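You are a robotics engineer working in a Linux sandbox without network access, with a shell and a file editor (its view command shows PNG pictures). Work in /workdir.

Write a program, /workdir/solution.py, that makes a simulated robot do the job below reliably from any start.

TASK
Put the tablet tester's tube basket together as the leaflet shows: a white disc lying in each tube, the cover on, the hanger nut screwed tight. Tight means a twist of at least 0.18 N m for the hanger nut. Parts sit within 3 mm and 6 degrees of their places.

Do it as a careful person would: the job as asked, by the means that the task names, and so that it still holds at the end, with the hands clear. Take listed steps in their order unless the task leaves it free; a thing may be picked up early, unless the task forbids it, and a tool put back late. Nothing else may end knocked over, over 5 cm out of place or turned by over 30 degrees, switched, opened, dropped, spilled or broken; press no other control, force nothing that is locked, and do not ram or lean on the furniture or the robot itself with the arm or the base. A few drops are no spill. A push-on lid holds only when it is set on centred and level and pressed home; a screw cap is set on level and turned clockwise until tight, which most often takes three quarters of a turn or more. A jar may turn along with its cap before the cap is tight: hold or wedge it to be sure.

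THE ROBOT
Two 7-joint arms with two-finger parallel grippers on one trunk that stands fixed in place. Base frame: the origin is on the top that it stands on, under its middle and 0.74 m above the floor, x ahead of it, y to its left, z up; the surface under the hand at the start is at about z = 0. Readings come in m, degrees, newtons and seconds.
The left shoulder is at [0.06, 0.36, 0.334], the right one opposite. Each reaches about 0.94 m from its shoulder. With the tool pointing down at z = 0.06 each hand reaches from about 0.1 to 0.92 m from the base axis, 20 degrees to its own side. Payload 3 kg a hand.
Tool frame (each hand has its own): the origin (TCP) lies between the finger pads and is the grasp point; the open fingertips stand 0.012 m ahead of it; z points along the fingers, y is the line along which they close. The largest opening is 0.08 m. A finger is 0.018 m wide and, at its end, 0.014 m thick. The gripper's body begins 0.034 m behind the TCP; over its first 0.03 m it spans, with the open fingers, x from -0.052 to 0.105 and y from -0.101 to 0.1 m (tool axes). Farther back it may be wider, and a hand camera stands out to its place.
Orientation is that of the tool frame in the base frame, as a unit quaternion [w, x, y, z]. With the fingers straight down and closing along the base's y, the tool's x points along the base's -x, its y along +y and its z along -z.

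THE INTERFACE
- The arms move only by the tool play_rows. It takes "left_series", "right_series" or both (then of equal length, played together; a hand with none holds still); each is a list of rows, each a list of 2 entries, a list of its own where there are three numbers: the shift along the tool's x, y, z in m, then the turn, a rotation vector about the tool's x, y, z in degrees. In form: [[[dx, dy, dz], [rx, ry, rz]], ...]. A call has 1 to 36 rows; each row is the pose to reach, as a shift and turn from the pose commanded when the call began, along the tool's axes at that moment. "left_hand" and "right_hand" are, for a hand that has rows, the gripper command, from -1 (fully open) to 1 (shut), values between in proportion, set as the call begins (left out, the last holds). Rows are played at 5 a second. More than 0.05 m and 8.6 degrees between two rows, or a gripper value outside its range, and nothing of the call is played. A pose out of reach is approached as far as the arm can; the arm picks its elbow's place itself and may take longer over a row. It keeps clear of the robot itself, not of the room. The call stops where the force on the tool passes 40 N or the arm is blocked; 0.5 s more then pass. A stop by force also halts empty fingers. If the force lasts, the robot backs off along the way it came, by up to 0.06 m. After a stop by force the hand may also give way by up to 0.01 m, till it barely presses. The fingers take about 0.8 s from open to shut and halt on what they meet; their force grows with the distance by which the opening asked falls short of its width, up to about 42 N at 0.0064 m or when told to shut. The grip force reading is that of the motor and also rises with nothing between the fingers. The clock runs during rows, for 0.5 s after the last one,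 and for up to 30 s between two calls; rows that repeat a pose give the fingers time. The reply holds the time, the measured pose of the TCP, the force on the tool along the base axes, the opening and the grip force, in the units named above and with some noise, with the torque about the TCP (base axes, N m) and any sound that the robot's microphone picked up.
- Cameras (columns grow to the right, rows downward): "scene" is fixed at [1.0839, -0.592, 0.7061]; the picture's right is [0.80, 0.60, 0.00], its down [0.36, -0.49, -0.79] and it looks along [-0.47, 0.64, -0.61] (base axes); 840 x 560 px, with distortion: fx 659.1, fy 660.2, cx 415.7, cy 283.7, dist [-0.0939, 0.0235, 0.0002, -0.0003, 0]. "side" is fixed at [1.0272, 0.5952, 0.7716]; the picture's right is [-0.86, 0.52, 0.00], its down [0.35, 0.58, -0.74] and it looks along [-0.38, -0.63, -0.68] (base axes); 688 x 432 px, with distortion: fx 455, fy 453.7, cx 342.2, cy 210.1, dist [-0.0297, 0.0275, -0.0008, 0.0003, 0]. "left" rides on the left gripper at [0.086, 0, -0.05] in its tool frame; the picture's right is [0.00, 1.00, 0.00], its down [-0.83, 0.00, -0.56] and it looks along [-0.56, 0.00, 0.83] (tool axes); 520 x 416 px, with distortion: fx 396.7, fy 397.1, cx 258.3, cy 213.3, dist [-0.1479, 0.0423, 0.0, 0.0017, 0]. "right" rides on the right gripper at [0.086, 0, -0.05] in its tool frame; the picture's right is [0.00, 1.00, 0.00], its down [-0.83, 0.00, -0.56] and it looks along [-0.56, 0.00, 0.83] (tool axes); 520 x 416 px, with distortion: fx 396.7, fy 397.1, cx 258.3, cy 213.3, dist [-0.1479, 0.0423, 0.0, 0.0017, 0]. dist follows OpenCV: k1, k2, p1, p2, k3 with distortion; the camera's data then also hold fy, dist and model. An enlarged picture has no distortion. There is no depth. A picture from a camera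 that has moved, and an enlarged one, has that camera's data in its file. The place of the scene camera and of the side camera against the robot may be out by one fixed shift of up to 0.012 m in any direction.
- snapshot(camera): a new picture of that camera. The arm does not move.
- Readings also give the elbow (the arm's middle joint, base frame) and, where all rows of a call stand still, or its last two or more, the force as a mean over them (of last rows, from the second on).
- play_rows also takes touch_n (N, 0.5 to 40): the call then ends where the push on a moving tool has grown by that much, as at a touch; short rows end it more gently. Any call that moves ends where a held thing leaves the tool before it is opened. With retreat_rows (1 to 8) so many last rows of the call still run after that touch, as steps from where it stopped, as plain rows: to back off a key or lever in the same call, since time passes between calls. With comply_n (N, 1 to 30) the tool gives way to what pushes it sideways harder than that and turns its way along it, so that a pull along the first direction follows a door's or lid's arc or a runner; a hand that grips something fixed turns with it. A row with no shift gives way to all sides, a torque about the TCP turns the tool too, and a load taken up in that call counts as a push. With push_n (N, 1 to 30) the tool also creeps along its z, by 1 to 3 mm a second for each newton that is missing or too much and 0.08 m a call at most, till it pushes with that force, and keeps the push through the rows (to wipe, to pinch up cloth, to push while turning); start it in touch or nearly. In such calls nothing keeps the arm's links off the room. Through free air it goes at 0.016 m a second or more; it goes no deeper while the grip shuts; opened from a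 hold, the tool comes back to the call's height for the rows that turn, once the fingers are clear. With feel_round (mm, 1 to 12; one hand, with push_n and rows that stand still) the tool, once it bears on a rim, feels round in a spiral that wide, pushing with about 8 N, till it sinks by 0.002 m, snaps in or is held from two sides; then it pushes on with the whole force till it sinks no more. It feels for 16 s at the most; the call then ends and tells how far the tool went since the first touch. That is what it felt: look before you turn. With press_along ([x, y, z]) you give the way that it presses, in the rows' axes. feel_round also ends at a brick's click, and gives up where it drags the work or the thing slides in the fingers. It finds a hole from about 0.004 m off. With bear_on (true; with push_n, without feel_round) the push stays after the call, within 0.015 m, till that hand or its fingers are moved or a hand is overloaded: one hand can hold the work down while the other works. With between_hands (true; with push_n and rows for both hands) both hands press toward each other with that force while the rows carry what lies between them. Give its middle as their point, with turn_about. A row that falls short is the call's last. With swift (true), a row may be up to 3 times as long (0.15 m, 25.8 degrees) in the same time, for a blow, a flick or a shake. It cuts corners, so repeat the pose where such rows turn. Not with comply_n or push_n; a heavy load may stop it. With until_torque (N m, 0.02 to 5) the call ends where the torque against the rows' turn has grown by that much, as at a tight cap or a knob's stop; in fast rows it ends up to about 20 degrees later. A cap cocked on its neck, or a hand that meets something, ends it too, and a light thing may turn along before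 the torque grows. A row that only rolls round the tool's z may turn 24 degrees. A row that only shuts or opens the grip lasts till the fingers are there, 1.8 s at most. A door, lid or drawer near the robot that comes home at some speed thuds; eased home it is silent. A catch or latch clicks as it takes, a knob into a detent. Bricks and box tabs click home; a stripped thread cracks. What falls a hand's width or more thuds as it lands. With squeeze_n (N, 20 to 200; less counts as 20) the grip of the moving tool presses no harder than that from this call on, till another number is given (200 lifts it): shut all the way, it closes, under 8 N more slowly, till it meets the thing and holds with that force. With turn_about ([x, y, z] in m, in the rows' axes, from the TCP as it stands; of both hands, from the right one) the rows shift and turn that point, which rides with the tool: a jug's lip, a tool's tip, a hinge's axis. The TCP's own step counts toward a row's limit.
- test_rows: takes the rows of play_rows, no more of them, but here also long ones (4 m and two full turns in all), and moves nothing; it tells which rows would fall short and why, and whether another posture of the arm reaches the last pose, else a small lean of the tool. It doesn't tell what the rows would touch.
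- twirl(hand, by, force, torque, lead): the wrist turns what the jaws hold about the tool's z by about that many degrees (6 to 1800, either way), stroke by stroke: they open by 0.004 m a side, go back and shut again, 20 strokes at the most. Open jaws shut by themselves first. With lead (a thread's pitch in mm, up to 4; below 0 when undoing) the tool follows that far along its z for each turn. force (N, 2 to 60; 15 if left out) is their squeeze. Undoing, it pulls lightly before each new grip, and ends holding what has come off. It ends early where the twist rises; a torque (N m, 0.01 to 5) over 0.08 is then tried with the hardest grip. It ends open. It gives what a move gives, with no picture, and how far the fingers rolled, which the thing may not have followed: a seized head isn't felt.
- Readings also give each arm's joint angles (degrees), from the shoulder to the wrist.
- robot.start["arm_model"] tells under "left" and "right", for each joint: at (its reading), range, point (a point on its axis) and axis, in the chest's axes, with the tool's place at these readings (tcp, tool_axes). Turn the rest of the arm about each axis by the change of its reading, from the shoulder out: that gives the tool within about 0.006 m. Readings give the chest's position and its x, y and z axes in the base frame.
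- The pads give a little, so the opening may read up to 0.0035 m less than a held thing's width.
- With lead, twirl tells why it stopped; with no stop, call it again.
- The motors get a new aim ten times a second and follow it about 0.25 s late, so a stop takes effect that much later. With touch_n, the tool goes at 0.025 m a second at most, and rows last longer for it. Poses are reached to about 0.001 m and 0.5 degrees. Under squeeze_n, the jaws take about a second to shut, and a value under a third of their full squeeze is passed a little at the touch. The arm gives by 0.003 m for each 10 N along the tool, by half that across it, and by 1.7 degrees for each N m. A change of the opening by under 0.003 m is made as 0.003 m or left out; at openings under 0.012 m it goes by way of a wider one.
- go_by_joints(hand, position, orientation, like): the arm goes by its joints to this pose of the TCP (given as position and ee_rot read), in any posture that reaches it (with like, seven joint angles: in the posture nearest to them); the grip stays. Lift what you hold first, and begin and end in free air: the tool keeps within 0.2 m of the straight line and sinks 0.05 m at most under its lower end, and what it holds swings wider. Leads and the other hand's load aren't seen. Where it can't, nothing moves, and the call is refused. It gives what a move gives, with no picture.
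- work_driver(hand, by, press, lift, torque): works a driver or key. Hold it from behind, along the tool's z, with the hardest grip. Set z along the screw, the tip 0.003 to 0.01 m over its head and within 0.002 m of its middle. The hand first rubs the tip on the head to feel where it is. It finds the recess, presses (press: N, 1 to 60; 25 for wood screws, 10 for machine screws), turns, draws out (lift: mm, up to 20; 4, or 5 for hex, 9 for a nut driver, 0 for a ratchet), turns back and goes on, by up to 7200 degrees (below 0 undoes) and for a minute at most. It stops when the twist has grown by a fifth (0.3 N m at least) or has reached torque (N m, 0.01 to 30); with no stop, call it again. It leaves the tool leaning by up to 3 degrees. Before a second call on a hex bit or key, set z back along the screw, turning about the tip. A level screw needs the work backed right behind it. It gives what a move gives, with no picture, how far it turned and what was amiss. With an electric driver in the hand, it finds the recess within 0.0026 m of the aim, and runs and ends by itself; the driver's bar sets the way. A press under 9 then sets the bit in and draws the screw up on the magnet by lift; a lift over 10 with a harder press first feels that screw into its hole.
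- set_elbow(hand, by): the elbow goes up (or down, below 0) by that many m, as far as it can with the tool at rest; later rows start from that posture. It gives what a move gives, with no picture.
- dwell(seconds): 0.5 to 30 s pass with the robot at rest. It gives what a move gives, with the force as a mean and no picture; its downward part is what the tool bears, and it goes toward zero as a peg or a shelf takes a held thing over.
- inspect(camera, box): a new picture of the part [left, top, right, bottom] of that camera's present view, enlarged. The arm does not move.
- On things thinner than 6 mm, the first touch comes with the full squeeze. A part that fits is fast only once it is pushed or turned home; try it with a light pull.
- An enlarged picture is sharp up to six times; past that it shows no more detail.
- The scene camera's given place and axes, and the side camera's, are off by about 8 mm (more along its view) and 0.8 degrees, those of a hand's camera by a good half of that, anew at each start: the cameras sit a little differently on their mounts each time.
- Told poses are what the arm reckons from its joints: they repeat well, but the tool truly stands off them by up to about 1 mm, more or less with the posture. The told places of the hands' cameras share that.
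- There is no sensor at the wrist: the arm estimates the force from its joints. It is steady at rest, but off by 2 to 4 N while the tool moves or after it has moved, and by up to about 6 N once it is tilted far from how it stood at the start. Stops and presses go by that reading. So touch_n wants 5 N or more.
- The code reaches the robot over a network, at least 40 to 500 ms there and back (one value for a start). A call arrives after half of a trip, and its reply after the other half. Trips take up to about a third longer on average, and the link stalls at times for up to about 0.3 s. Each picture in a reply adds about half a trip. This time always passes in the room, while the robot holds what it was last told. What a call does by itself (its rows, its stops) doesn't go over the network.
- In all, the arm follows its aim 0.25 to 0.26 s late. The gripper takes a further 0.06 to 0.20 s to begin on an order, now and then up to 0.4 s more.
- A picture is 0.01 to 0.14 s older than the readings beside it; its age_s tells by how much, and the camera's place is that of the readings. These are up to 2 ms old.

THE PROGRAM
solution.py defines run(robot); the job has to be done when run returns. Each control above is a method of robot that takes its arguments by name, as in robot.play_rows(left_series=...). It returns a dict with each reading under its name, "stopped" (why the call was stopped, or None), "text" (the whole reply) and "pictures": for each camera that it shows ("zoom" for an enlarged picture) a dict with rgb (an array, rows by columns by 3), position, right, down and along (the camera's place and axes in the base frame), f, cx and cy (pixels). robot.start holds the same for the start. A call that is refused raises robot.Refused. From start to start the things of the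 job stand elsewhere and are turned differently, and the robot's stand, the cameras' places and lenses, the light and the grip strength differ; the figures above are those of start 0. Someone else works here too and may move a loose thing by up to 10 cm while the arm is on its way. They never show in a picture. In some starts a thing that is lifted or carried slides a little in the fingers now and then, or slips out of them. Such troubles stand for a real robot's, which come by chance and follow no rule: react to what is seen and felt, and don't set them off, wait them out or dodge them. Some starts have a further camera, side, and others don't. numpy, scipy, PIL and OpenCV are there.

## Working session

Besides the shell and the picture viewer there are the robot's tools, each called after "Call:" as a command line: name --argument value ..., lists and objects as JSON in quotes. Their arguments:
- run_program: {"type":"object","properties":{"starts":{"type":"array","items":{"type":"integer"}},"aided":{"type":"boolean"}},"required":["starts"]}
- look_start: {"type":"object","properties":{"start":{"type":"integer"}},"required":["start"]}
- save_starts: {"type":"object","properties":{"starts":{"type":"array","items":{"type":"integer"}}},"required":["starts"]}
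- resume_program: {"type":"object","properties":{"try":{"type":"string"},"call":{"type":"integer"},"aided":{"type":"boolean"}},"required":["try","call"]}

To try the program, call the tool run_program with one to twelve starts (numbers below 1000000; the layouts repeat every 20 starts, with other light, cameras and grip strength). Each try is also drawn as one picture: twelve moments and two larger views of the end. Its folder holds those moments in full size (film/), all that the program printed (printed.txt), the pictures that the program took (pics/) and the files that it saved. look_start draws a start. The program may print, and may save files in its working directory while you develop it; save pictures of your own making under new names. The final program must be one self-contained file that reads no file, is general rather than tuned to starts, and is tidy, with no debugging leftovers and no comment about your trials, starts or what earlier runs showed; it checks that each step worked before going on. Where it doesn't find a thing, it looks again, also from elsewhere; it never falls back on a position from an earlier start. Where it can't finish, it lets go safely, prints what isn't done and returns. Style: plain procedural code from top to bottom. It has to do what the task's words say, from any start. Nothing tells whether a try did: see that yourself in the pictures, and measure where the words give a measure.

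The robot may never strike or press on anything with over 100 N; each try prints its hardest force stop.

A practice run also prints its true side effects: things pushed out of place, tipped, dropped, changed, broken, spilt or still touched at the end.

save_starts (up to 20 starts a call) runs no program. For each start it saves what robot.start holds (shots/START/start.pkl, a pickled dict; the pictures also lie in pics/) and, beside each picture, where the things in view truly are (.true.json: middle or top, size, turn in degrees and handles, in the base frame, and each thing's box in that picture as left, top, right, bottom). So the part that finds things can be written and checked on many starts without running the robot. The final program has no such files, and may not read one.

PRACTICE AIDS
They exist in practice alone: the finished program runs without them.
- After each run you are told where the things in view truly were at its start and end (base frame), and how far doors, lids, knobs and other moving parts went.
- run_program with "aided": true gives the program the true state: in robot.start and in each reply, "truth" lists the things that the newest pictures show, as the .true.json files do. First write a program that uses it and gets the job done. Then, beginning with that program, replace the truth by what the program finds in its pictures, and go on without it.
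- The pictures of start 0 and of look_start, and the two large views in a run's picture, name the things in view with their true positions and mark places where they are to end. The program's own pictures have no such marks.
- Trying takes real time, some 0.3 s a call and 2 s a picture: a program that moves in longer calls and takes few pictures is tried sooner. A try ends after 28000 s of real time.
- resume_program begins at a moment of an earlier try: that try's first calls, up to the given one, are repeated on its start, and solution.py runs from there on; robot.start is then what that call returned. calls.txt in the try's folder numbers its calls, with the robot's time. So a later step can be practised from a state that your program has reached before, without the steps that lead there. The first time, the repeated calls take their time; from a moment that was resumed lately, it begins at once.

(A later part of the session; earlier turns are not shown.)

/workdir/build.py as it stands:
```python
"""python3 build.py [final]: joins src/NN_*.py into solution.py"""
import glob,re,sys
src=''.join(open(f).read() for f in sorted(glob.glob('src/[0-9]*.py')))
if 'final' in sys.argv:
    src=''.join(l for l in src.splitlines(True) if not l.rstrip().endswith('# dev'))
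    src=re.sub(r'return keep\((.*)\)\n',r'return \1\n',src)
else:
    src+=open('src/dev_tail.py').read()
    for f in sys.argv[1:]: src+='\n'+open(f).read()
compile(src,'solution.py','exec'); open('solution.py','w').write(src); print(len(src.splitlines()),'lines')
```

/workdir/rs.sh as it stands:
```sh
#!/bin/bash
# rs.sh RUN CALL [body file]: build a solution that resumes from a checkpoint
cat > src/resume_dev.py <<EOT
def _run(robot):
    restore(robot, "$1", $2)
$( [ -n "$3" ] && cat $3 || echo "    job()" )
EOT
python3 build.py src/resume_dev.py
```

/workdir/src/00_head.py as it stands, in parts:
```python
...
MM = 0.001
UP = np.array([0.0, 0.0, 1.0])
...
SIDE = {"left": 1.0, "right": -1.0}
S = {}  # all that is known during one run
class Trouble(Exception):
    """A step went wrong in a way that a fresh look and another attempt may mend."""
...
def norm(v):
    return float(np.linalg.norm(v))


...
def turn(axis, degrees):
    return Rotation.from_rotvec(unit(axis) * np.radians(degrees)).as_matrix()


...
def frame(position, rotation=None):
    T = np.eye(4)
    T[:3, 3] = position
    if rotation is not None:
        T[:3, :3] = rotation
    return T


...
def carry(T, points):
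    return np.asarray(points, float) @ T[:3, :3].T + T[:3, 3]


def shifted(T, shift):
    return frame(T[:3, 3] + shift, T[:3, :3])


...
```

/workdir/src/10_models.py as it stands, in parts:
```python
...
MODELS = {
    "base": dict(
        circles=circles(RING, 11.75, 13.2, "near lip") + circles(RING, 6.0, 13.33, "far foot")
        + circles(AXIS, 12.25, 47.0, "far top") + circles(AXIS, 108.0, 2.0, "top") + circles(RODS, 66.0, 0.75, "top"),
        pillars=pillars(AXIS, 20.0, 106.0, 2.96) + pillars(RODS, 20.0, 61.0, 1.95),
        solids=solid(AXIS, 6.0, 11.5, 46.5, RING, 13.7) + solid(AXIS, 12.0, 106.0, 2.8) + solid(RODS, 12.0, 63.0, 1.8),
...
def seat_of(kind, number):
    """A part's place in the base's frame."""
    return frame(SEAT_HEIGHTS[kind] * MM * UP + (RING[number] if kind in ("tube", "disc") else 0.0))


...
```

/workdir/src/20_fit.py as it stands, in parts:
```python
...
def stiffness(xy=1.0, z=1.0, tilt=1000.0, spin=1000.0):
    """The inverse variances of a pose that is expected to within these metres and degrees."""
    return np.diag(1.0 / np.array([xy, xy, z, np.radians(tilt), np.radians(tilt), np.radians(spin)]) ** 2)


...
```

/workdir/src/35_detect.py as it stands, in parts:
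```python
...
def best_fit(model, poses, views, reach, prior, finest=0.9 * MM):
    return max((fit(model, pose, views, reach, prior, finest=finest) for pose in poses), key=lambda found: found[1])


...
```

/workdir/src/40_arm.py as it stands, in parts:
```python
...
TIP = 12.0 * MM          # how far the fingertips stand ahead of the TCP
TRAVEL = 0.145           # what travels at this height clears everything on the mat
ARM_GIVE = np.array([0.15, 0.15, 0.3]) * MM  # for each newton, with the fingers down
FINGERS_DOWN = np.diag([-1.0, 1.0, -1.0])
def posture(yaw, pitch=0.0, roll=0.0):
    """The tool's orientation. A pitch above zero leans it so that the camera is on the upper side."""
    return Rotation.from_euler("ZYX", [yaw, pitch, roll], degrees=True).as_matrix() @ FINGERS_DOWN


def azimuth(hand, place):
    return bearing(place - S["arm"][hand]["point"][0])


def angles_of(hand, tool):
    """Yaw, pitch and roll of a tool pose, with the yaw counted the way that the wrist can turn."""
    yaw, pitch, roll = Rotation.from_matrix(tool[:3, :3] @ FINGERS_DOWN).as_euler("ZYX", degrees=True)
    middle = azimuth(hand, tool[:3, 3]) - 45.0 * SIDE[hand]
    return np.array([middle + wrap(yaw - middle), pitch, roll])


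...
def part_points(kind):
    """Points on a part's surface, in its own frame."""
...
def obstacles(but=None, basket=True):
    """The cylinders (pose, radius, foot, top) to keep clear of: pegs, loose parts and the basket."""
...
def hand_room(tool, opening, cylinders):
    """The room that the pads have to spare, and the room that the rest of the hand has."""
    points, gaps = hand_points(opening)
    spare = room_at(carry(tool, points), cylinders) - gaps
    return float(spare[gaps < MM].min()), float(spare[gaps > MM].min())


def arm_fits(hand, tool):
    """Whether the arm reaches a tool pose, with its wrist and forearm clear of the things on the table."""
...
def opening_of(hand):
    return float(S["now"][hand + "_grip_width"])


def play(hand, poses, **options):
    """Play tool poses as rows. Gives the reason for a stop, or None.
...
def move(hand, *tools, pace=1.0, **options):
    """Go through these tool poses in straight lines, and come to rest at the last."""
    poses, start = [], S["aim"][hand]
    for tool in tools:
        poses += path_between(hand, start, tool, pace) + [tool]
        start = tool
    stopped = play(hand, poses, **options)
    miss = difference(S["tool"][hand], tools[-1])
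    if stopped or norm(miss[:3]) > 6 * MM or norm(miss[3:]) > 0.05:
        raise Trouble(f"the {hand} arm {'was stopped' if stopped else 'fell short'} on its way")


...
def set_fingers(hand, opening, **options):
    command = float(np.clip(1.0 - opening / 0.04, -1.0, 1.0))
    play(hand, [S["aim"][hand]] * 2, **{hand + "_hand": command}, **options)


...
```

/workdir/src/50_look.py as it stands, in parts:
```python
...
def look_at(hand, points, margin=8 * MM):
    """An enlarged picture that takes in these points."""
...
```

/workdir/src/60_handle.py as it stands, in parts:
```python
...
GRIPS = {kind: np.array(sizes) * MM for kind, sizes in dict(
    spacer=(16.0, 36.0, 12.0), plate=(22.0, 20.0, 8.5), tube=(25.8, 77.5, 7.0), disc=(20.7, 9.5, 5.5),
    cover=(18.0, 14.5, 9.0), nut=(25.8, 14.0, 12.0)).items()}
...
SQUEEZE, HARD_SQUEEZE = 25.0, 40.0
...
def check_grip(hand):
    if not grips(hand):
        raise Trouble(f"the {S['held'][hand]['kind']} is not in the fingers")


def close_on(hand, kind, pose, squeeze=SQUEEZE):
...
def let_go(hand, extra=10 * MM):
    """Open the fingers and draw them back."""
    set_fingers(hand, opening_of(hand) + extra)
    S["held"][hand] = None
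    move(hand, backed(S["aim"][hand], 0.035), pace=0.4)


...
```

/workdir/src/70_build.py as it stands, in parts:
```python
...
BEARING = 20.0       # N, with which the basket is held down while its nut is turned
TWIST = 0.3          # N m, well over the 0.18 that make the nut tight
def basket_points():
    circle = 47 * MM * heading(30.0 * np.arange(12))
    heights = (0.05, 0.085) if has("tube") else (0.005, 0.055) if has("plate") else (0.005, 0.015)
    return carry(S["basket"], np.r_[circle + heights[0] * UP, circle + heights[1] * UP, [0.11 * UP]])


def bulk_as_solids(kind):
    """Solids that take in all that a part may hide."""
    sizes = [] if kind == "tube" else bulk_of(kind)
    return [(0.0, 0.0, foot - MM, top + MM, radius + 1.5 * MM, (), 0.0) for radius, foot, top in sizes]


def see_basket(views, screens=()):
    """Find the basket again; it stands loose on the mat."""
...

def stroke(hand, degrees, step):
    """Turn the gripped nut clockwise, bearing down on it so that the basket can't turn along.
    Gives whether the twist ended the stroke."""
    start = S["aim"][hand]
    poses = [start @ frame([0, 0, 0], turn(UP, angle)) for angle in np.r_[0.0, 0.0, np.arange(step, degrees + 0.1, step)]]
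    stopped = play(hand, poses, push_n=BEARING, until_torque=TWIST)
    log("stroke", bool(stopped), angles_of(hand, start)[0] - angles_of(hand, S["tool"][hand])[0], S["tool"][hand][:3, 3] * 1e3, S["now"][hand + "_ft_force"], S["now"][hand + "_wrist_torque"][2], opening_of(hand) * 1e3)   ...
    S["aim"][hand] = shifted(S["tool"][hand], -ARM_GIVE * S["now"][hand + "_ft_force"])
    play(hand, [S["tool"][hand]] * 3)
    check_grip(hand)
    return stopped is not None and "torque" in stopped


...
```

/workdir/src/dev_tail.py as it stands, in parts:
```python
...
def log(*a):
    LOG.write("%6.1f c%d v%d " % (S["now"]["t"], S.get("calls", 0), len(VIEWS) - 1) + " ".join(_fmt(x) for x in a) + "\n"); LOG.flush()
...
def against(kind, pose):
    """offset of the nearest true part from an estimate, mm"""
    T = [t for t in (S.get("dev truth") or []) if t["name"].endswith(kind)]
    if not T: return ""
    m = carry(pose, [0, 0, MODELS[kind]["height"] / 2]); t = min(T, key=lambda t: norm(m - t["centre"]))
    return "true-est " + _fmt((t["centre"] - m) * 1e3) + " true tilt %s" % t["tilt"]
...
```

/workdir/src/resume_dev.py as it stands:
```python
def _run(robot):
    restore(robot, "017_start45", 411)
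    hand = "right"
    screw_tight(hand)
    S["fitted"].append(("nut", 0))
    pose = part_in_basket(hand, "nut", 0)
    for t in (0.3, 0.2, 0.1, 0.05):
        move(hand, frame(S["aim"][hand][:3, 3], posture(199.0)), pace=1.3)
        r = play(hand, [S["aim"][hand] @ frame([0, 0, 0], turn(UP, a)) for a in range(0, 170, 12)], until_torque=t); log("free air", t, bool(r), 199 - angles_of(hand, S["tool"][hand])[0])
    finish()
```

```bash
cd /workdir && python3 - <<'E'
import re
p='src/70_build.py'
s=open(p).read()
a=s.index('def stroke(hand'); 
new='''def stroke(hand, yaw, step):
    """Turn the gripped nut clockwise to a yaw of the tool, bearing down on it so that the basket can't turn along.
    Gives whether the twist ended the stroke."""
    start = S["aim"][hand]
    degrees = max(angles_of(hand, start)[0] - yaw, step)
    angles = np.r_[0.0, np.linspace(0.0, degrees, int(np.ceil(degrees / step)) + 1)]
    stopped = play(hand, [start @ frame([0, 0, 0], turn(UP, angle)) for angle in angles], push_n=BEARING, until_torque=TWIST)
    log("stroke", bool(stopped), angles_of(hand, start)[0] - angles_of(hand, S["tool"][hand])[0], start[:3, 3] * 1e3, S["tool"][hand][:3, 3] * 1e3, S["now"][hand + "_ft_force"], S["now"][hand + "_wrist_torque"][2], opening_of(hand) * 1e3, S["now"][hand + "_joint angles"])  # dev
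    S["aim"][hand] = shifted(S["tool"][hand], -ARM_GIVE * BEARING * UP)
    play(hand, [S["tool"][hand]] * 3)
    log("   eased", S["tool"][hand][:3, 3] * 1e3, S["now"][hand + "_ft_force"], S["now"][hand + "_wrist_torque"][2], angles_of(hand, S["tool"][hand]))  # dev
    check_grip(hand)
    return stopped is not None and "torque" in stopped


def stroke_range(hand):
    """The tool's yaws between which it can turn the nut, the greater first."""
    place = S["aim"][hand][:3, 3]
    middle = azimuth(hand, place) - 45.0 * SIDE[hand]
    runs = [[]]
    for yaw in middle + np.arange(108.0, -109.0, -12.0):
        tool = frame(place, posture(yaw))
        if hand_room(tool, 0.04, obstacles(basket=False))[1] > 5 * MM and arm_fits(hand, tool):
            runs[-1].append(yaw)
        else:
            runs.append([])
    best = max(runs, key=len)
    if len(best) < 4:
        raise Trouble(f"the {hand} hand has no room to turn the nut")
    return best[0], best[-1]


def grip_nut_anew(hand, yaw):
    """Let go of the nut on its post, turn back and grip it again. Gives how far the nut is over its seat."""
    grip_height = GRIPS["nut"][1] - GRIPS["nut"][2] + TIP
    pose = frame((S["tool"][hand] @ S["held"][hand]["in hand"])[:3, 3])
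    set_fingers(hand, GRIPS["nut"][0] + 12 * MM)
    log("   opened", S["tool"][hand][:3, 3] * 1e3, S["now"][hand + "_ft_force"], angles_of(hand, S["tool"][hand]))  # dev
    S["held"][hand], S["aim"][hand] = None, S["tool"][hand]
    move(hand, frame(pose[:3, 3] + (grip_height + 4 * MM) * UP, posture(yaw)), pace=1.3)
    view = look_at(hand, np.r_[basket_points(), carry(pose, part_points("nut"))], 3 * MM)
    see_basket([view], [(bulk_as_solids("nut"), pose)])
    poses = [frame(np.r_[S["basket"][:2, 3], pose[2, 3] + rise * MM]) for rise in (0, -3, 3)]
    pose, support = best_fit(MODELS["nut"], poses, [view], 2.0 * MM, stiffness(0.3 * MM, 2 * MM, 0.2, 1.0), 0.35 * MM)
    log("nut on post", support, pose[:3, 3] * 1e3, "rise", (pose[2, 3] - S["basket"][2, 3]) * 1e3 - 98, against("nut", pose), against("base", S["basket"]), [t["yaw"] for t in S.get("dev truth") or [] if t["name"][-3:] in ("ase", "nut")], S["now"][hand + "_joint angles"])  # dev
    if support < 0.5:
        raise Trouble("the nut is not on its post")
    move(hand, frame(pose[:3, 3] + grip_height * UP, posture(yaw)), pace=0.4, touch_n=8.0)
    close_on(hand, "nut", pose, HARD_SQUEEZE)
    return pose[2, 3] - (S["basket"] @ seat_of("nut", 0))[2, 3]


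def screw_tight(hand):
    """Screw down the nut, which the hand holds on the post, until two strokes running have ended at the twist."""
    first, last = stroke_range(hand)
    set_fingers(hand, 0.0, squeeze_n=HARD_SQUEEZE)
    tight = stroke(hand, last, 12.0)
    for _ in range(int(4000 / (first - last))):
        rise = grip_nut_anew(hand, first)
        if tight and stroke(hand, first - 45.0, 3.0):
            let_go(hand)
            if rise > 1.5 * MM:
                raise Trouble("the nut jams above its seat")
            return
        tight = stroke(hand, last, 12.0)
    let_go(hand)
    raise Trouble("the nut does not get tight")
'''
open(p,'w').write(s[:a]+new)
p='src/40_arm.py'
s=open(p).read()
s=s.replace('ARM_GIVE = np.array([0.15, 0.15, 0.3]) * MM  # for each newton, with the fingers down','ARM_GIVE = 0.3 * MM      # along the tool, for each newton')
s=s.replace('''    if stopped or norm(miss[:3]) > 6 * MM or norm(miss[3:]) > 0.05:
''','''    if stopped or norm(miss[:3]) > 6 * MM or norm(miss[3:]) > 0.05:
        log("MISS", miss * [1e3, 1e3, 1e3, 57.3, 57.3, 57.3], S["now"][hand + "_joint angles"])  # dev
''')
open(p,'w').write(s)
E
grep -n ARM_GIVE src/*.py; ./rs.sh 017_start45 411 src/b1.txt
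```

```text
src/40_arm.py:7:ARM_GIVE = 0.3 * MM      # along the tool, for each newton
src/70_build.py:231:    S["aim"][hand] = shifted(S["tool"][hand], -ARM_GIVE * BEARING * UP)
2014 lines
```

Call:
resume_program --try "017_start45" --call 411 --aided true

```text
start 45: the program ran to its end; ended at 903 s after 101 calls; force stops 0; side effects: none; picture: runs/023_start45/film.png
truly, at the start (base frame, m): basket base middle [0.579, -0.011, 0.063], turned 7.0 degrees; basket spacer middle [0.656, 0.009, 0.027], turned -165.0 degrees; basket guide plate middle [0.684, 0.175, 0.019], turned 138.0 degrees; basket tube middle [0.703, -0.26, 0.048], turned 16.0 degrees; basket disc middle [0.598, 0.356, 0.014], turned -89.0 degrees; basket tube middle [0.664, -0.116, 0.048], turned 90.0 degrees; basket disc middle [0.646, 0.08, 0.014], turned -53.0 degrees; basket tube middle [0.461, -0.031, 0.048], turned -18.0 degrees; basket disc middle [0.72, 0.3, 0.014], turned 145.0 degrees; basket tube middle [0.462, -0.32, 0.048], turned 98.0 degrees; basket disc middle [0.63, 0.27, 0.014], turned -86.0 degrees; basket tube middle [0.564, -0.106, 0.048], turned -62.0 degrees; basket disc middle [0.503, 0.082, 0.014], turned 101.0 degrees; basket tube middle [0.704, 0.043, 0.048], turned -136.0 degrees; basket disc middle [0.488, 0.38, 0.014], turned -146.0 degrees; basket cover middle [0.464, 0.267, 0.016], turned 67.0 degrees
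truly, at the end (base frame, m): basket base middle [0.585, -0.005, 0.063], turned 8.0 degrees; basket spacer middle [0.585, -0.004, 0.04], turned -112.0 degrees; basket guide plate middle [0.585, -0.004, 0.068], turned 127.0 degrees; basket tube middle [0.604, -0.029, 0.054], turned 68.0 degrees; basket disc middle [0.566, 0.019, 0.02], turned -94.0 degrees; basket tube middle [0.616, -0.001, 0.054], turned 68.0 degrees; basket disc middle [0.597, 0.023, 0.02], turned -46.0 degrees; basket tube middle [0.597, 0.024, 0.054], turned 35.0 degrees; basket disc middle [0.573, -0.033, 0.02], turned 153.0 degrees; basket tube middle [0.554, -0.009, 0.054], turned 89.0 degrees; basket disc middle [0.616, -0.001, 0.02], turned -108.0 degrees; basket tube middle [0.566, 0.02, 0.054], turned -100.0 degrees; basket tube middle [0.573, -0.033, 0.054], turned -143.0 degrees; basket disc middle [0.604, -0.029, 0.02], turned -141.0 degrees; basket cover middle [0.585, -0.004, 0.1], turned 74.0 degrees; hanger nut middle [0.585, -0.005, 0.129], turned 79.0 degrees
The basket is together and its nut is tight.
```

```bash
cd /workdir && cut -c1-260 runs/023_start45/log.txt | grep -v " basket 0\." 
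```

```text
 683.2 c413 v-1 stroke False 126.40 [579.60 -11.70 126.73] [580.00 -11.20 126.20] [-3.70 -4.20 18.50] -0.02 24.80 [32.40 28.90 1.60 110.50 -1.90 40.40 64.50]
 684.4 c414 v-1    eased [580.00 -11.20 126.30] [-1.00 -2.00 6.70] 0.02 [-29.18 -0.36 -0.02]
 685.9 c415 v-1    opened [579.80 -11.30 126.20] [1.20 0.50 0.80] [-29.18 -0.47 0.00]
 692.3 c417 v0 nut on post 0.97 [579.94 -11.15 112.46] rise 5.35 true-est [0.06 0.15 0.54] true tilt 0 true-est [0.06 0.11 -0.11] true tilt 0 [8.00 -12.00] [-3.60 36.90 40.30 108.70 -32.50 46.40 -132.40]
 694.9 c419 v0 gripped 24.80 43.80 in hand [-0.28 0.02 13.64] [-0.00 -0.00 -1.00]
 699.6 c420 v0 stroke False 216.03 [580.12 -11.36 126.23] [580.70 -10.70 125.60] [-5.50 -1.80 19.70] -0.11 24.80 [33.60 29.10 0.40 110.30 -0.60 40.40 63.50]
 700.8 c421 v0    eased [580.30 -11.00 125.50] [-0.60 0.80 7.20] -0.04 [-29.18 -0.19 0.17]
 702.4 c422 v0    opened [580.30 -11.00 125.40] [0.00 -0.50 1.30] [-29.18 -0.19 0.17]
 708.8 c424 v1 nut on post 0.96 [580.30 -11.13 112.10] rise 4.90 true-est [-0.30 0.13 -0.10] true tilt 0 true-est [-0.31 0.08 -0.19] true tilt 0 [8.00 134.00] [-2.70 36.80 39.40 108.40 -31.30 46.60 -133.50]
 711.1 c426 v1 gripped 25.20 44.00 in hand [0.27 -0.01 14.00] [0.00 0.00 -1.00]
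 716.1 c427 v1 stroke False 215.83 [580.15 -11.18 126.10] [581.60 -10.60 125.10] [-4.70 -5.30 20.20] -0.14 24.80 [34.70 29.30 -0.80 110.10 -0.10 40.50 63.20]
 717.2 c428 v1    eased [581.20 -10.90 125.00] [0.70 -0.70 7.80] -0.15 [-29.07 -0.53 0.25]
 718.8 c429 v1    opened [581.10 -10.90 124.90] [1.00 -1.10 0.60] [-29.07 -0.44 0.12]
 725.2 c431 v2 nut on post 0.93 [581.00 -10.80 111.41] rise 4.20 true-est [-0.00 0.80 -0.41] true tilt 0 true-est [0.02 0.81 -0.21] true tilt 0 [7.00 -80.00] [-2.20 36.60 38.70 108.60 -30.80 45.90 -133.40]
 727.5 c433 v2 gripped 25.20 44.40 in hand [0.19 -0.01 14.39] [-0.00 0.00 -1.00]
 732.3 c434 v2 stroke False 215.95 [580.60 -10.37 125.57] [581.70 -9.70 124.60] [-6.40 -5.10 21.70] -0.14 25.20 [35.20 29.40 -1.30 109.90 0.40 40.40 62.80]
 733.5 c435 v2    eased [581.30 -10.00 124.60] [-2.00 -2.30 10.60] -0.17 [-29.07 -0.41 0.23]
 735.0 c436 v2    opened [581.20 -10.00 124.50] [-0.20 1.20 1.00] [-29.07 -0.41 0.23]
 741.4 c438 v3 nut on post 0.93 [581.57 -10.02 110.89] rise 3.67 true-est [-0.57 0.02 0.11] true tilt 0 true-est [-0.54 -0.05 -0.22] true tilt 0 [7.00 65.00] [-1.60 36.80 38.20 108.20 -30.30 46.20 -133.90]
 743.8 c440 v3 gripped 25.20 43.60 in hand [0.24 0.00 13.81] [0.00 -0.00 -1.00]
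 748.4 c441 v3 stroke False 215.91 [581.41 -9.85 124.78] [582.30 -9.20 123.90] [-2.20 -5.40 19.60] -0.31 25.20 [35.80 29.60 -1.90 109.70 0.70 40.60 62.80]
 749.5 c442 v3    eased [582.00 -9.50 123.80] [-0.10 -1.40 7.50] -0.26 [-29.07 -0.44 0.12]
 751.1 c443 v3    opened [581.90 -9.50 123.80] [0.80 0.30 0.50] [-29.07 -0.44 0.12]
 757.5 c445 v4 nut on post 0.97 [581.74 -9.80 110.05] rise 2.86 true-est [0.26 0.80 -0.05] true tilt 0 true-est [0.21 0.71 -0.19] true tilt 0 [7.00 -150.00] [-1.10 36.60 37.70 108.10 -30.20 46.10 -134.00]
 760.0 c447 v4 gripped 25.20 44.50 in hand [-0.76 -0.02 14.25] [0.00 0.00 -1.00]
 764.6 c448 v4 stroke False 215.86 [581.87 -9.73 124.10] [582.20 -8.60 123.40] [-4.40 -5.90 20.40] -0.15 24.80 [36.20 29.70 -2.30 109.70 1.10 40.40 62.50]
 765.8 c449 v4    eased [581.80 -8.80 123.30] [-0.10 -2.90 8.30] -0.11 [-29.07 -0.41 0.23]
 767.4 c450 v4    opened [581.80 -8.80 123.20] [1.10 0.30 0.50] [-29.07 -0.41 0.23]
 773.7 c452 v5 nut on post 0.94 [582.24 -9.09 109.60] rise 2.38 true-est [-0.24 0.09 0.40] true tilt 0 true-est [-0.26 0.05 -0.22] true tilt 0 [7.00 -7.00] [-0.80 36.80 37.40 107.90 -30.10 46.00 -134.00]
 776.1 c454 v5 gripped 24.80 44.50 in hand [0.59 0.06 13.80] [0.00 -0.01 -1.00]
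 780.7 c455 v5 stroke False 215.72 [581.98 -8.99 123.44] [583.30 -9.20 122.30] [-2.80 -4.20 18.90] -0.15 24.80 [36.50 30.00 -2.70 109.20 1.40 41.00 62.10]
 781.8 c456 v5    eased [583.10 -9.30 122.40] [1.80 -1.20 6.90] -0.08 [-28.96 -0.31 -0.28]
 783.6 c457 v5    opened [583.10 -9.20 122.40] [0.60 -1.20 0.30] [-28.85 -0.34 -0.39]
 790.0 c459 v6 nut on post 0.97 [582.58 -8.59 109.05] rise 1.88 true-est [-0.58 0.59 -0.05] true tilt 0 true-est [-0.62 0.58 -0.16] true tilt 0 [7.00 137.00] [-1.10 36.70 37.60 108.40 -29.90 45.10 -133.90]
 792.5 c461 v6 gripped 24.80 44.10 in hand [0.42 0.03 13.55] [0.00 -0.00 -1.00]
 800.1 c462 v6 stroke False 216.11 [582.30 -8.48 122.77] [583.30 -8.10 121.90] [-3.60 -5.00 20.00] -0.10 24.80 [36.50 30.00 -2.70 109.50 1.60 40.20 62.30]
 801.3 c463 v6    eased [583.20 -8.10 122.00] [0.30 -0.20 8.10] -0.10 [-29.18 -0.41 0.23]
 802.8 c464 v6    opened [583.20 -8.10 121.80] [0.30 0.60 0.50] [-29.18 -0.44 0.12]
 809.2 c466 v7 nut on post 0.97 [583.26 -8.17 108.49] rise 1.39 true-est [-0.26 0.17 -0.49] true tilt 0 true-est [-0.26 0.17 -0.10] true tilt 0 [7.00 -76.00] [-0.80 36.80 37.40 108.10 -30.00 45.50 -134.10]
 811.8 c468 v7 gripped 25.20 44.40 in hand [-0.05 -0.01 13.71] [-0.00 0.00 -1.00]
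 816.3 c469 v7 stroke False 216.08 [583.28 -8.15 122.35] [584.10 -7.40 121.50] [-5.10 -3.60 20.20] -0.29 24.80 [36.80 30.20 -2.90 109.20 1.60 40.40 62.40]
 817.5 c470 v7    eased [583.70 -7.70 121.40] [-0.50 -0.80 7.90] -0.24 [-29.30 -0.41 0.23]
 819.1 c471 v7    opened [583.60 -7.70 121.40] [0.80 -1.30 0.80] [-29.30 -0.41 0.23]
 825.4 c473 v8 nut on post 0.95 [583.86 -7.92 107.91] rise 0.73 true-est [0.14 -0.08 0.09] true tilt 0 true-est [0.13 -0.11 -0.19] true tilt 0 [7.00 70.00] [-0.50 37.00 37.10 107.40 -29.90 46.10 -134.40]
 827.8 c475 v8 gripped 25.20 44.20 in hand [0.19 -0.00 14.19] [0.00 0.00 -1.00]
 832.4 c476 v8 stroke False 215.77 [583.69 -7.78 122.02] [584.50 -7.20 121.00] [-5.70 -1.90 20.00] -0.06 25.20 [37.00 30.40 -3.10 109.10 1.70 40.40 62.20]
 833.5 c477 v8    eased [584.20 -7.50 121.00] [-1.40 0.50 8.80] -0.01 [-29.18 -0.41 0.23]
 835.1 c478 v8    opened [584.10 -7.50 120.80] [0.00 -0.40 0.40] [-29.07 -0.53 0.25]
 841.5 c480 v9 nut on post 0.97 [584.04 -7.37 107.18] rise 0.01 true-est [-0.04 0.37 -0.18] true tilt 0 true-est [-0.04 0.29 -0.17] true tilt 0 [7.00 -145.00] [-0.40 37.30 37.10 107.30 -29.70 46.10 -134.40]
 844.1 c482 v9 gripped 25.20 44.20 in hand [0.24 0.01 14.12] [0.00 -0.00 -1.00]
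 844.1 c483 v9    reply play_rows stopped in row 15 (right hand): the torque grew by the amount asked; the commanded pose is now the measured one
 847.9 c483 v9 stopped right stopped in row 15 (right hand): the torque grew by the amount asked; the commanded pose is now the measured one [-1.30 -1.40 1.70]
 847.9 c483 v9 stroke True 131.14 [583.92 -7.55 121.27] [585.60 -6.40 120.80] [-1.30 -1.40 1.70] -0.03 25.20 [21.70 31.30 12.90 108.50 -10.10 41.20 -15.20]
 849.0 c484 v9    eased [585.00 -6.50 125.10] [0.70 1.60 -3.30] -0.08 [55.54 -0.20 -0.11]
 850.6 c485 v9    opened [585.00 -6.50 125.40] [-0.70 0.20 -1.40] [55.54 -0.30 -0.16]
 854.8 c487 v10 nut on post 0.93 [584.77 -6.99 106.80] rise -0.24 true-est [0.23 -0.01 0.20] true tilt 0 true-est [0.23 -0.15 -0.04] true tilt 0 [9.00 84.00] [0.00 36.10 36.80 107.40 -29.30 46.20 -134.80]
 857.3 c489 v10 gripped 24.40 43.80 in hand [-0.25 -0.00 14.60] [0.00 0.00 -1.00]
 857.3 c490 v10    reply play_rows stopped in row 5 (right hand): the torque grew by the amount asked; the commanded pose is now the measured one
 858.9 c490 v10 stopped right stopped in row 5 (right hand): the torque grew by the amount asked; the commanded pose is now the measured one [0.30 -2.40 2.60]
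 858.9 c490 v10 stroke True 4.70 [584.88 -6.88 121.42] [585.70 -5.30 121.10] [0.30 -2.40 2.60] -0.05 24.40 [1.40 36.80 35.30 107.10 -29.40 45.30 -129.70]
 860.1 c491 v10    eased [585.80 -4.90 125.40] [0.60 -0.10 -4.60] -0.18 [182.18 0.23 0.00]
 864.0 c495 v11 check nut 0 0.91 [-0.19 -0.16 -0.54 0.06 -0.07 0.00] true-est [-0.04 -0.16 0.09] true tilt 0
 869.3 c497 v11 free air 0.30 False 168.15
 878.0 c499 v11 free air 0.20 False 168.04
 883.1 c501 v11    reply play_rows stopped in row 4 (right hand): the torque grew by the amount asked; the commanded pose is now the measured one
 884.3 c501 v11 stopped right stopped in row 4 (right hand): the torque grew by the amount asked; the commanded pose is now the measured one [1.20 0.40 0.40]
 884.3 c501 v11 free air 0.10 True 9.36
 889.9 c503 v11 free air 0.05 False 168.51
 902.7 c512 v11 cpu 2.39
```

```bash
cd /workdir && cat src/10_models.py; grep -n "basket_model\|def has" src/*.py
```

```text
# ---------------------------------------------------------------- the parts

MAT_TOP = 9.0 * MM
LEAFLET = (0.42, 0.297, 25.0)                            # its width, its height and how far it leans back
RING = 31.0 * MM * heading(60.0 * np.arange(6))          # the tubes' places round the post
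RODS = 41.0 * MM * heading(90.0 + 120.0 * np.arange(3))
AXIS = np.zeros((1, 3))
ROUNDING = 1.2 * MM                                      # the radius of the nut's edges


def circles(centres, z, r, rule):
    """Circular edges, given in mm. The rule tells from where the edge shows: see edge_shows."""
    return [(c[0], c[1], z * MM, r * MM, rule) for c in centres]


def pillars(centres, z0, z1, r):
    return [(c[0], c[1], z0 * MM, z1 * MM, r * MM) for c in centres]


def solid(centres, z0, z1, r, holes=(), hole_r=0.0):
    return [(c[0], c[1], z0 * MM, z1 * MM, r * MM, holes, hole_r * MM) for c in centres]


# Each model stands on z = 0 of its own frame: circular edges, pillars whose sides show, and solids that hide edges.
MODELS = {
    "base": dict(
        circles=circles(RING, 11.75, 13.2, "near lip") + circles(RING, 6.0, 13.33, "far foot")
        + circles(AXIS, 12.25, 47.0, "far top") + circles(AXIS, 108.0, 2.0, "top") + circles(RODS, 66.0, 0.75, "top"),
        pillars=pillars(AXIS, 20.0, 106.0, 2.96) + pillars(RODS, 20.0, 61.0, 1.95),
        solids=solid(AXIS, 6.0, 11.5, 46.5, RING, 13.7) + solid(AXIS, 12.0, 106.0, 2.8) + solid(RODS, 12.0, 63.0, 1.8),
        height=108.0 * MM, radius=47.0 * MM),
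    "plate": dict(
        circles=circles(RING, 4.9, 13.2, "near lip") + circles(RING, 0.4, 13.35, "far foot")
        + circles(AXIS, 5.25, 46.95, "far top") + circles(AXIS, 0.5, 46.8, "near foot")
        + circles(AXIS, 19.7, 11.0, "near top") + circles(AXIS, 19.3, 3.35, "near lip")
        + circles(RODS, 4.9, 2.37, "near lip"),
        pillars=pillars(AXIS, 7.0, 19.0, 11.0),
        solids=solid(AXIS, 0.5, 4.8, 46.3, RING, 13.7) + solid(AXIS, 6.0, 19.2, 10.6, AXIS, 4.5),
        height=20.0 * MM, radius=47.0 * MM),
    "cover": dict(
        circles=circles(AXIS, 1.45, 45.0, "top") + circles(AXIS, 14.1, 9.0, "far top") + circles(AXIS, 14.5, 3.32, "top"),
        pillars=pillars(AXIS, 3.0, 13.0, 8.95),
        solids=solid(AXIS, 2.0, 13.8, 8.6, AXIS, 4.0),
        height=14.5 * MM, radius=45.0 * MM),
    "spacer": dict(
        circles=circles(AXIS, 35.5, 7.97, "top rim") + circles(AXIS, 34.7, 3.35, "near lip")
        + circles(AXIS, 0.6, 7.97, "foot rim"),
        pillars=pillars(AXIS, 1.0, 35.0, 7.97), solids=[], height=36.0 * MM, radius=8.0 * MM),
    "tube": dict(
        circles=circles(AXIS, 77.2, 12.87, "top rim") + circles(AXIS, 77.2, 10.9, "top")
        + circles(AXIS, 0.3, 12.87, "foot rim") + circles(AXIS, 0.3, 10.9, "underside"),
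        pillars=pillars(AXIS, 2.0, 75.5, 12.87), solids=[], height=77.5 * MM, radius=12.9 * MM),
    "disc": dict(
        circles=circles(AXIS, 9.0, 10.35, "top rim") + circles(AXIS, 0.5, 10.35, "foot rim"),
        pillars=pillars(AXIS, 1.0, 8.5, 10.35), solids=[], height=9.5 * MM, radius=10.35 * MM),
    "nut": dict(
        circles=circles(AXIS, 12.7, 11.6, "top outline") + circles(AXIS, 1.25, 11.6, "foot outline"),
        pillars=pillars(AXIS, 1.5, 12.5, 12.95) + pillars(AXIS, 20.0, 25.5, 3.0),
        solids=solid(AXIS, 0.6, 13.3, 11.9) + solid(AXIS, 13.0, 18.0, 6.0) + solid(AXIS, 18.0, 28.0, 2.2)
        + solid(AXIS, 29.0, 43.0, 5.5),
        height=44.0 * MM, radius=12.9 * MM, brass=True),
}
TUBE_MOUTH = dict(MODELS["tube"], circles=MODELS["tube"]["circles"][:2], pillars=[])
STEPS = ([("spacer", 0), ("plate", 0)] + [(kind, k) for kind in ("tube", "disc") for k in range(6)]
         + [("cover", 0), ("nut", 0)])
SEAT_HEIGHTS = {"spacer": 13.0, "plate": 49.0, "tube": 6.0, "disc": 6.0, "cover": 83.5, "nut": 98.0}


def has(kind):
    """Whether a part of this kind is on the basket."""
    return (kind, 0) in S["fitted"]


def seat_of(kind, number):
    """A part's place in the base's frame."""
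    return frame(SEAT_HEIGHTS[kind] * MM * UP + (RING[number] if kind in ("tube", "disc") else 0.0))


def basket_model():
    """The edges of the base with all that has been put on it, but for the parts that lie too deep to show well."""
    whole = dict(circles=[], pillars=[], solids=[])
    for kind, seat in [("base", np.eye(4))] + [(kind, seat_of(kind, number)) for kind, number in S["fitted"]]:
        x, y, z = seat[:3, 3]
        model = MODELS[kind]
        if kind not in ("disc", "spacer"):
            whole["circles"] += [(a + x, b + y, c + z, *rest) for a, b, c, *rest in model["circles"]]
            whole["pillars"] += [(a + x, b + y, c + z, d + z, r) for a, b, c, d, r in model["pillars"]]
            whole["solids"] += [(a + x, b + y, c + z, d + z, *rest) for a, b, c, d, *rest in model["solids"]]
        if kind == "spacer":
            whole["solids"] += solid(AXIS, 13.0, 49.0, 8.3)
        if kind == "cover":
            whole["solids"] += solid(AXIS, 83.0, 84.0, 44.3)
    return whole
src/10_models.py:71:def has(kind):
src/10_models.py:81:def basket_model():
src/35_detect.py:278:            fits.append(best_fit(basket_model(), poses, [view], 7 * MM, prior))
src/70_build.py:27:    pose, support = fit(basket_model(), start, views, 2.5 * MM, stiffness(3 * MM, 0.5 * MM, 0.1, 2.0), screens)
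src/90_run.py:48:            S["basket"], support = best_fit(basket_model(), poses, close, 4 * MM, stiffness(6 * MM, MM, 0.1, 4.0), 0.35 * MM)
```

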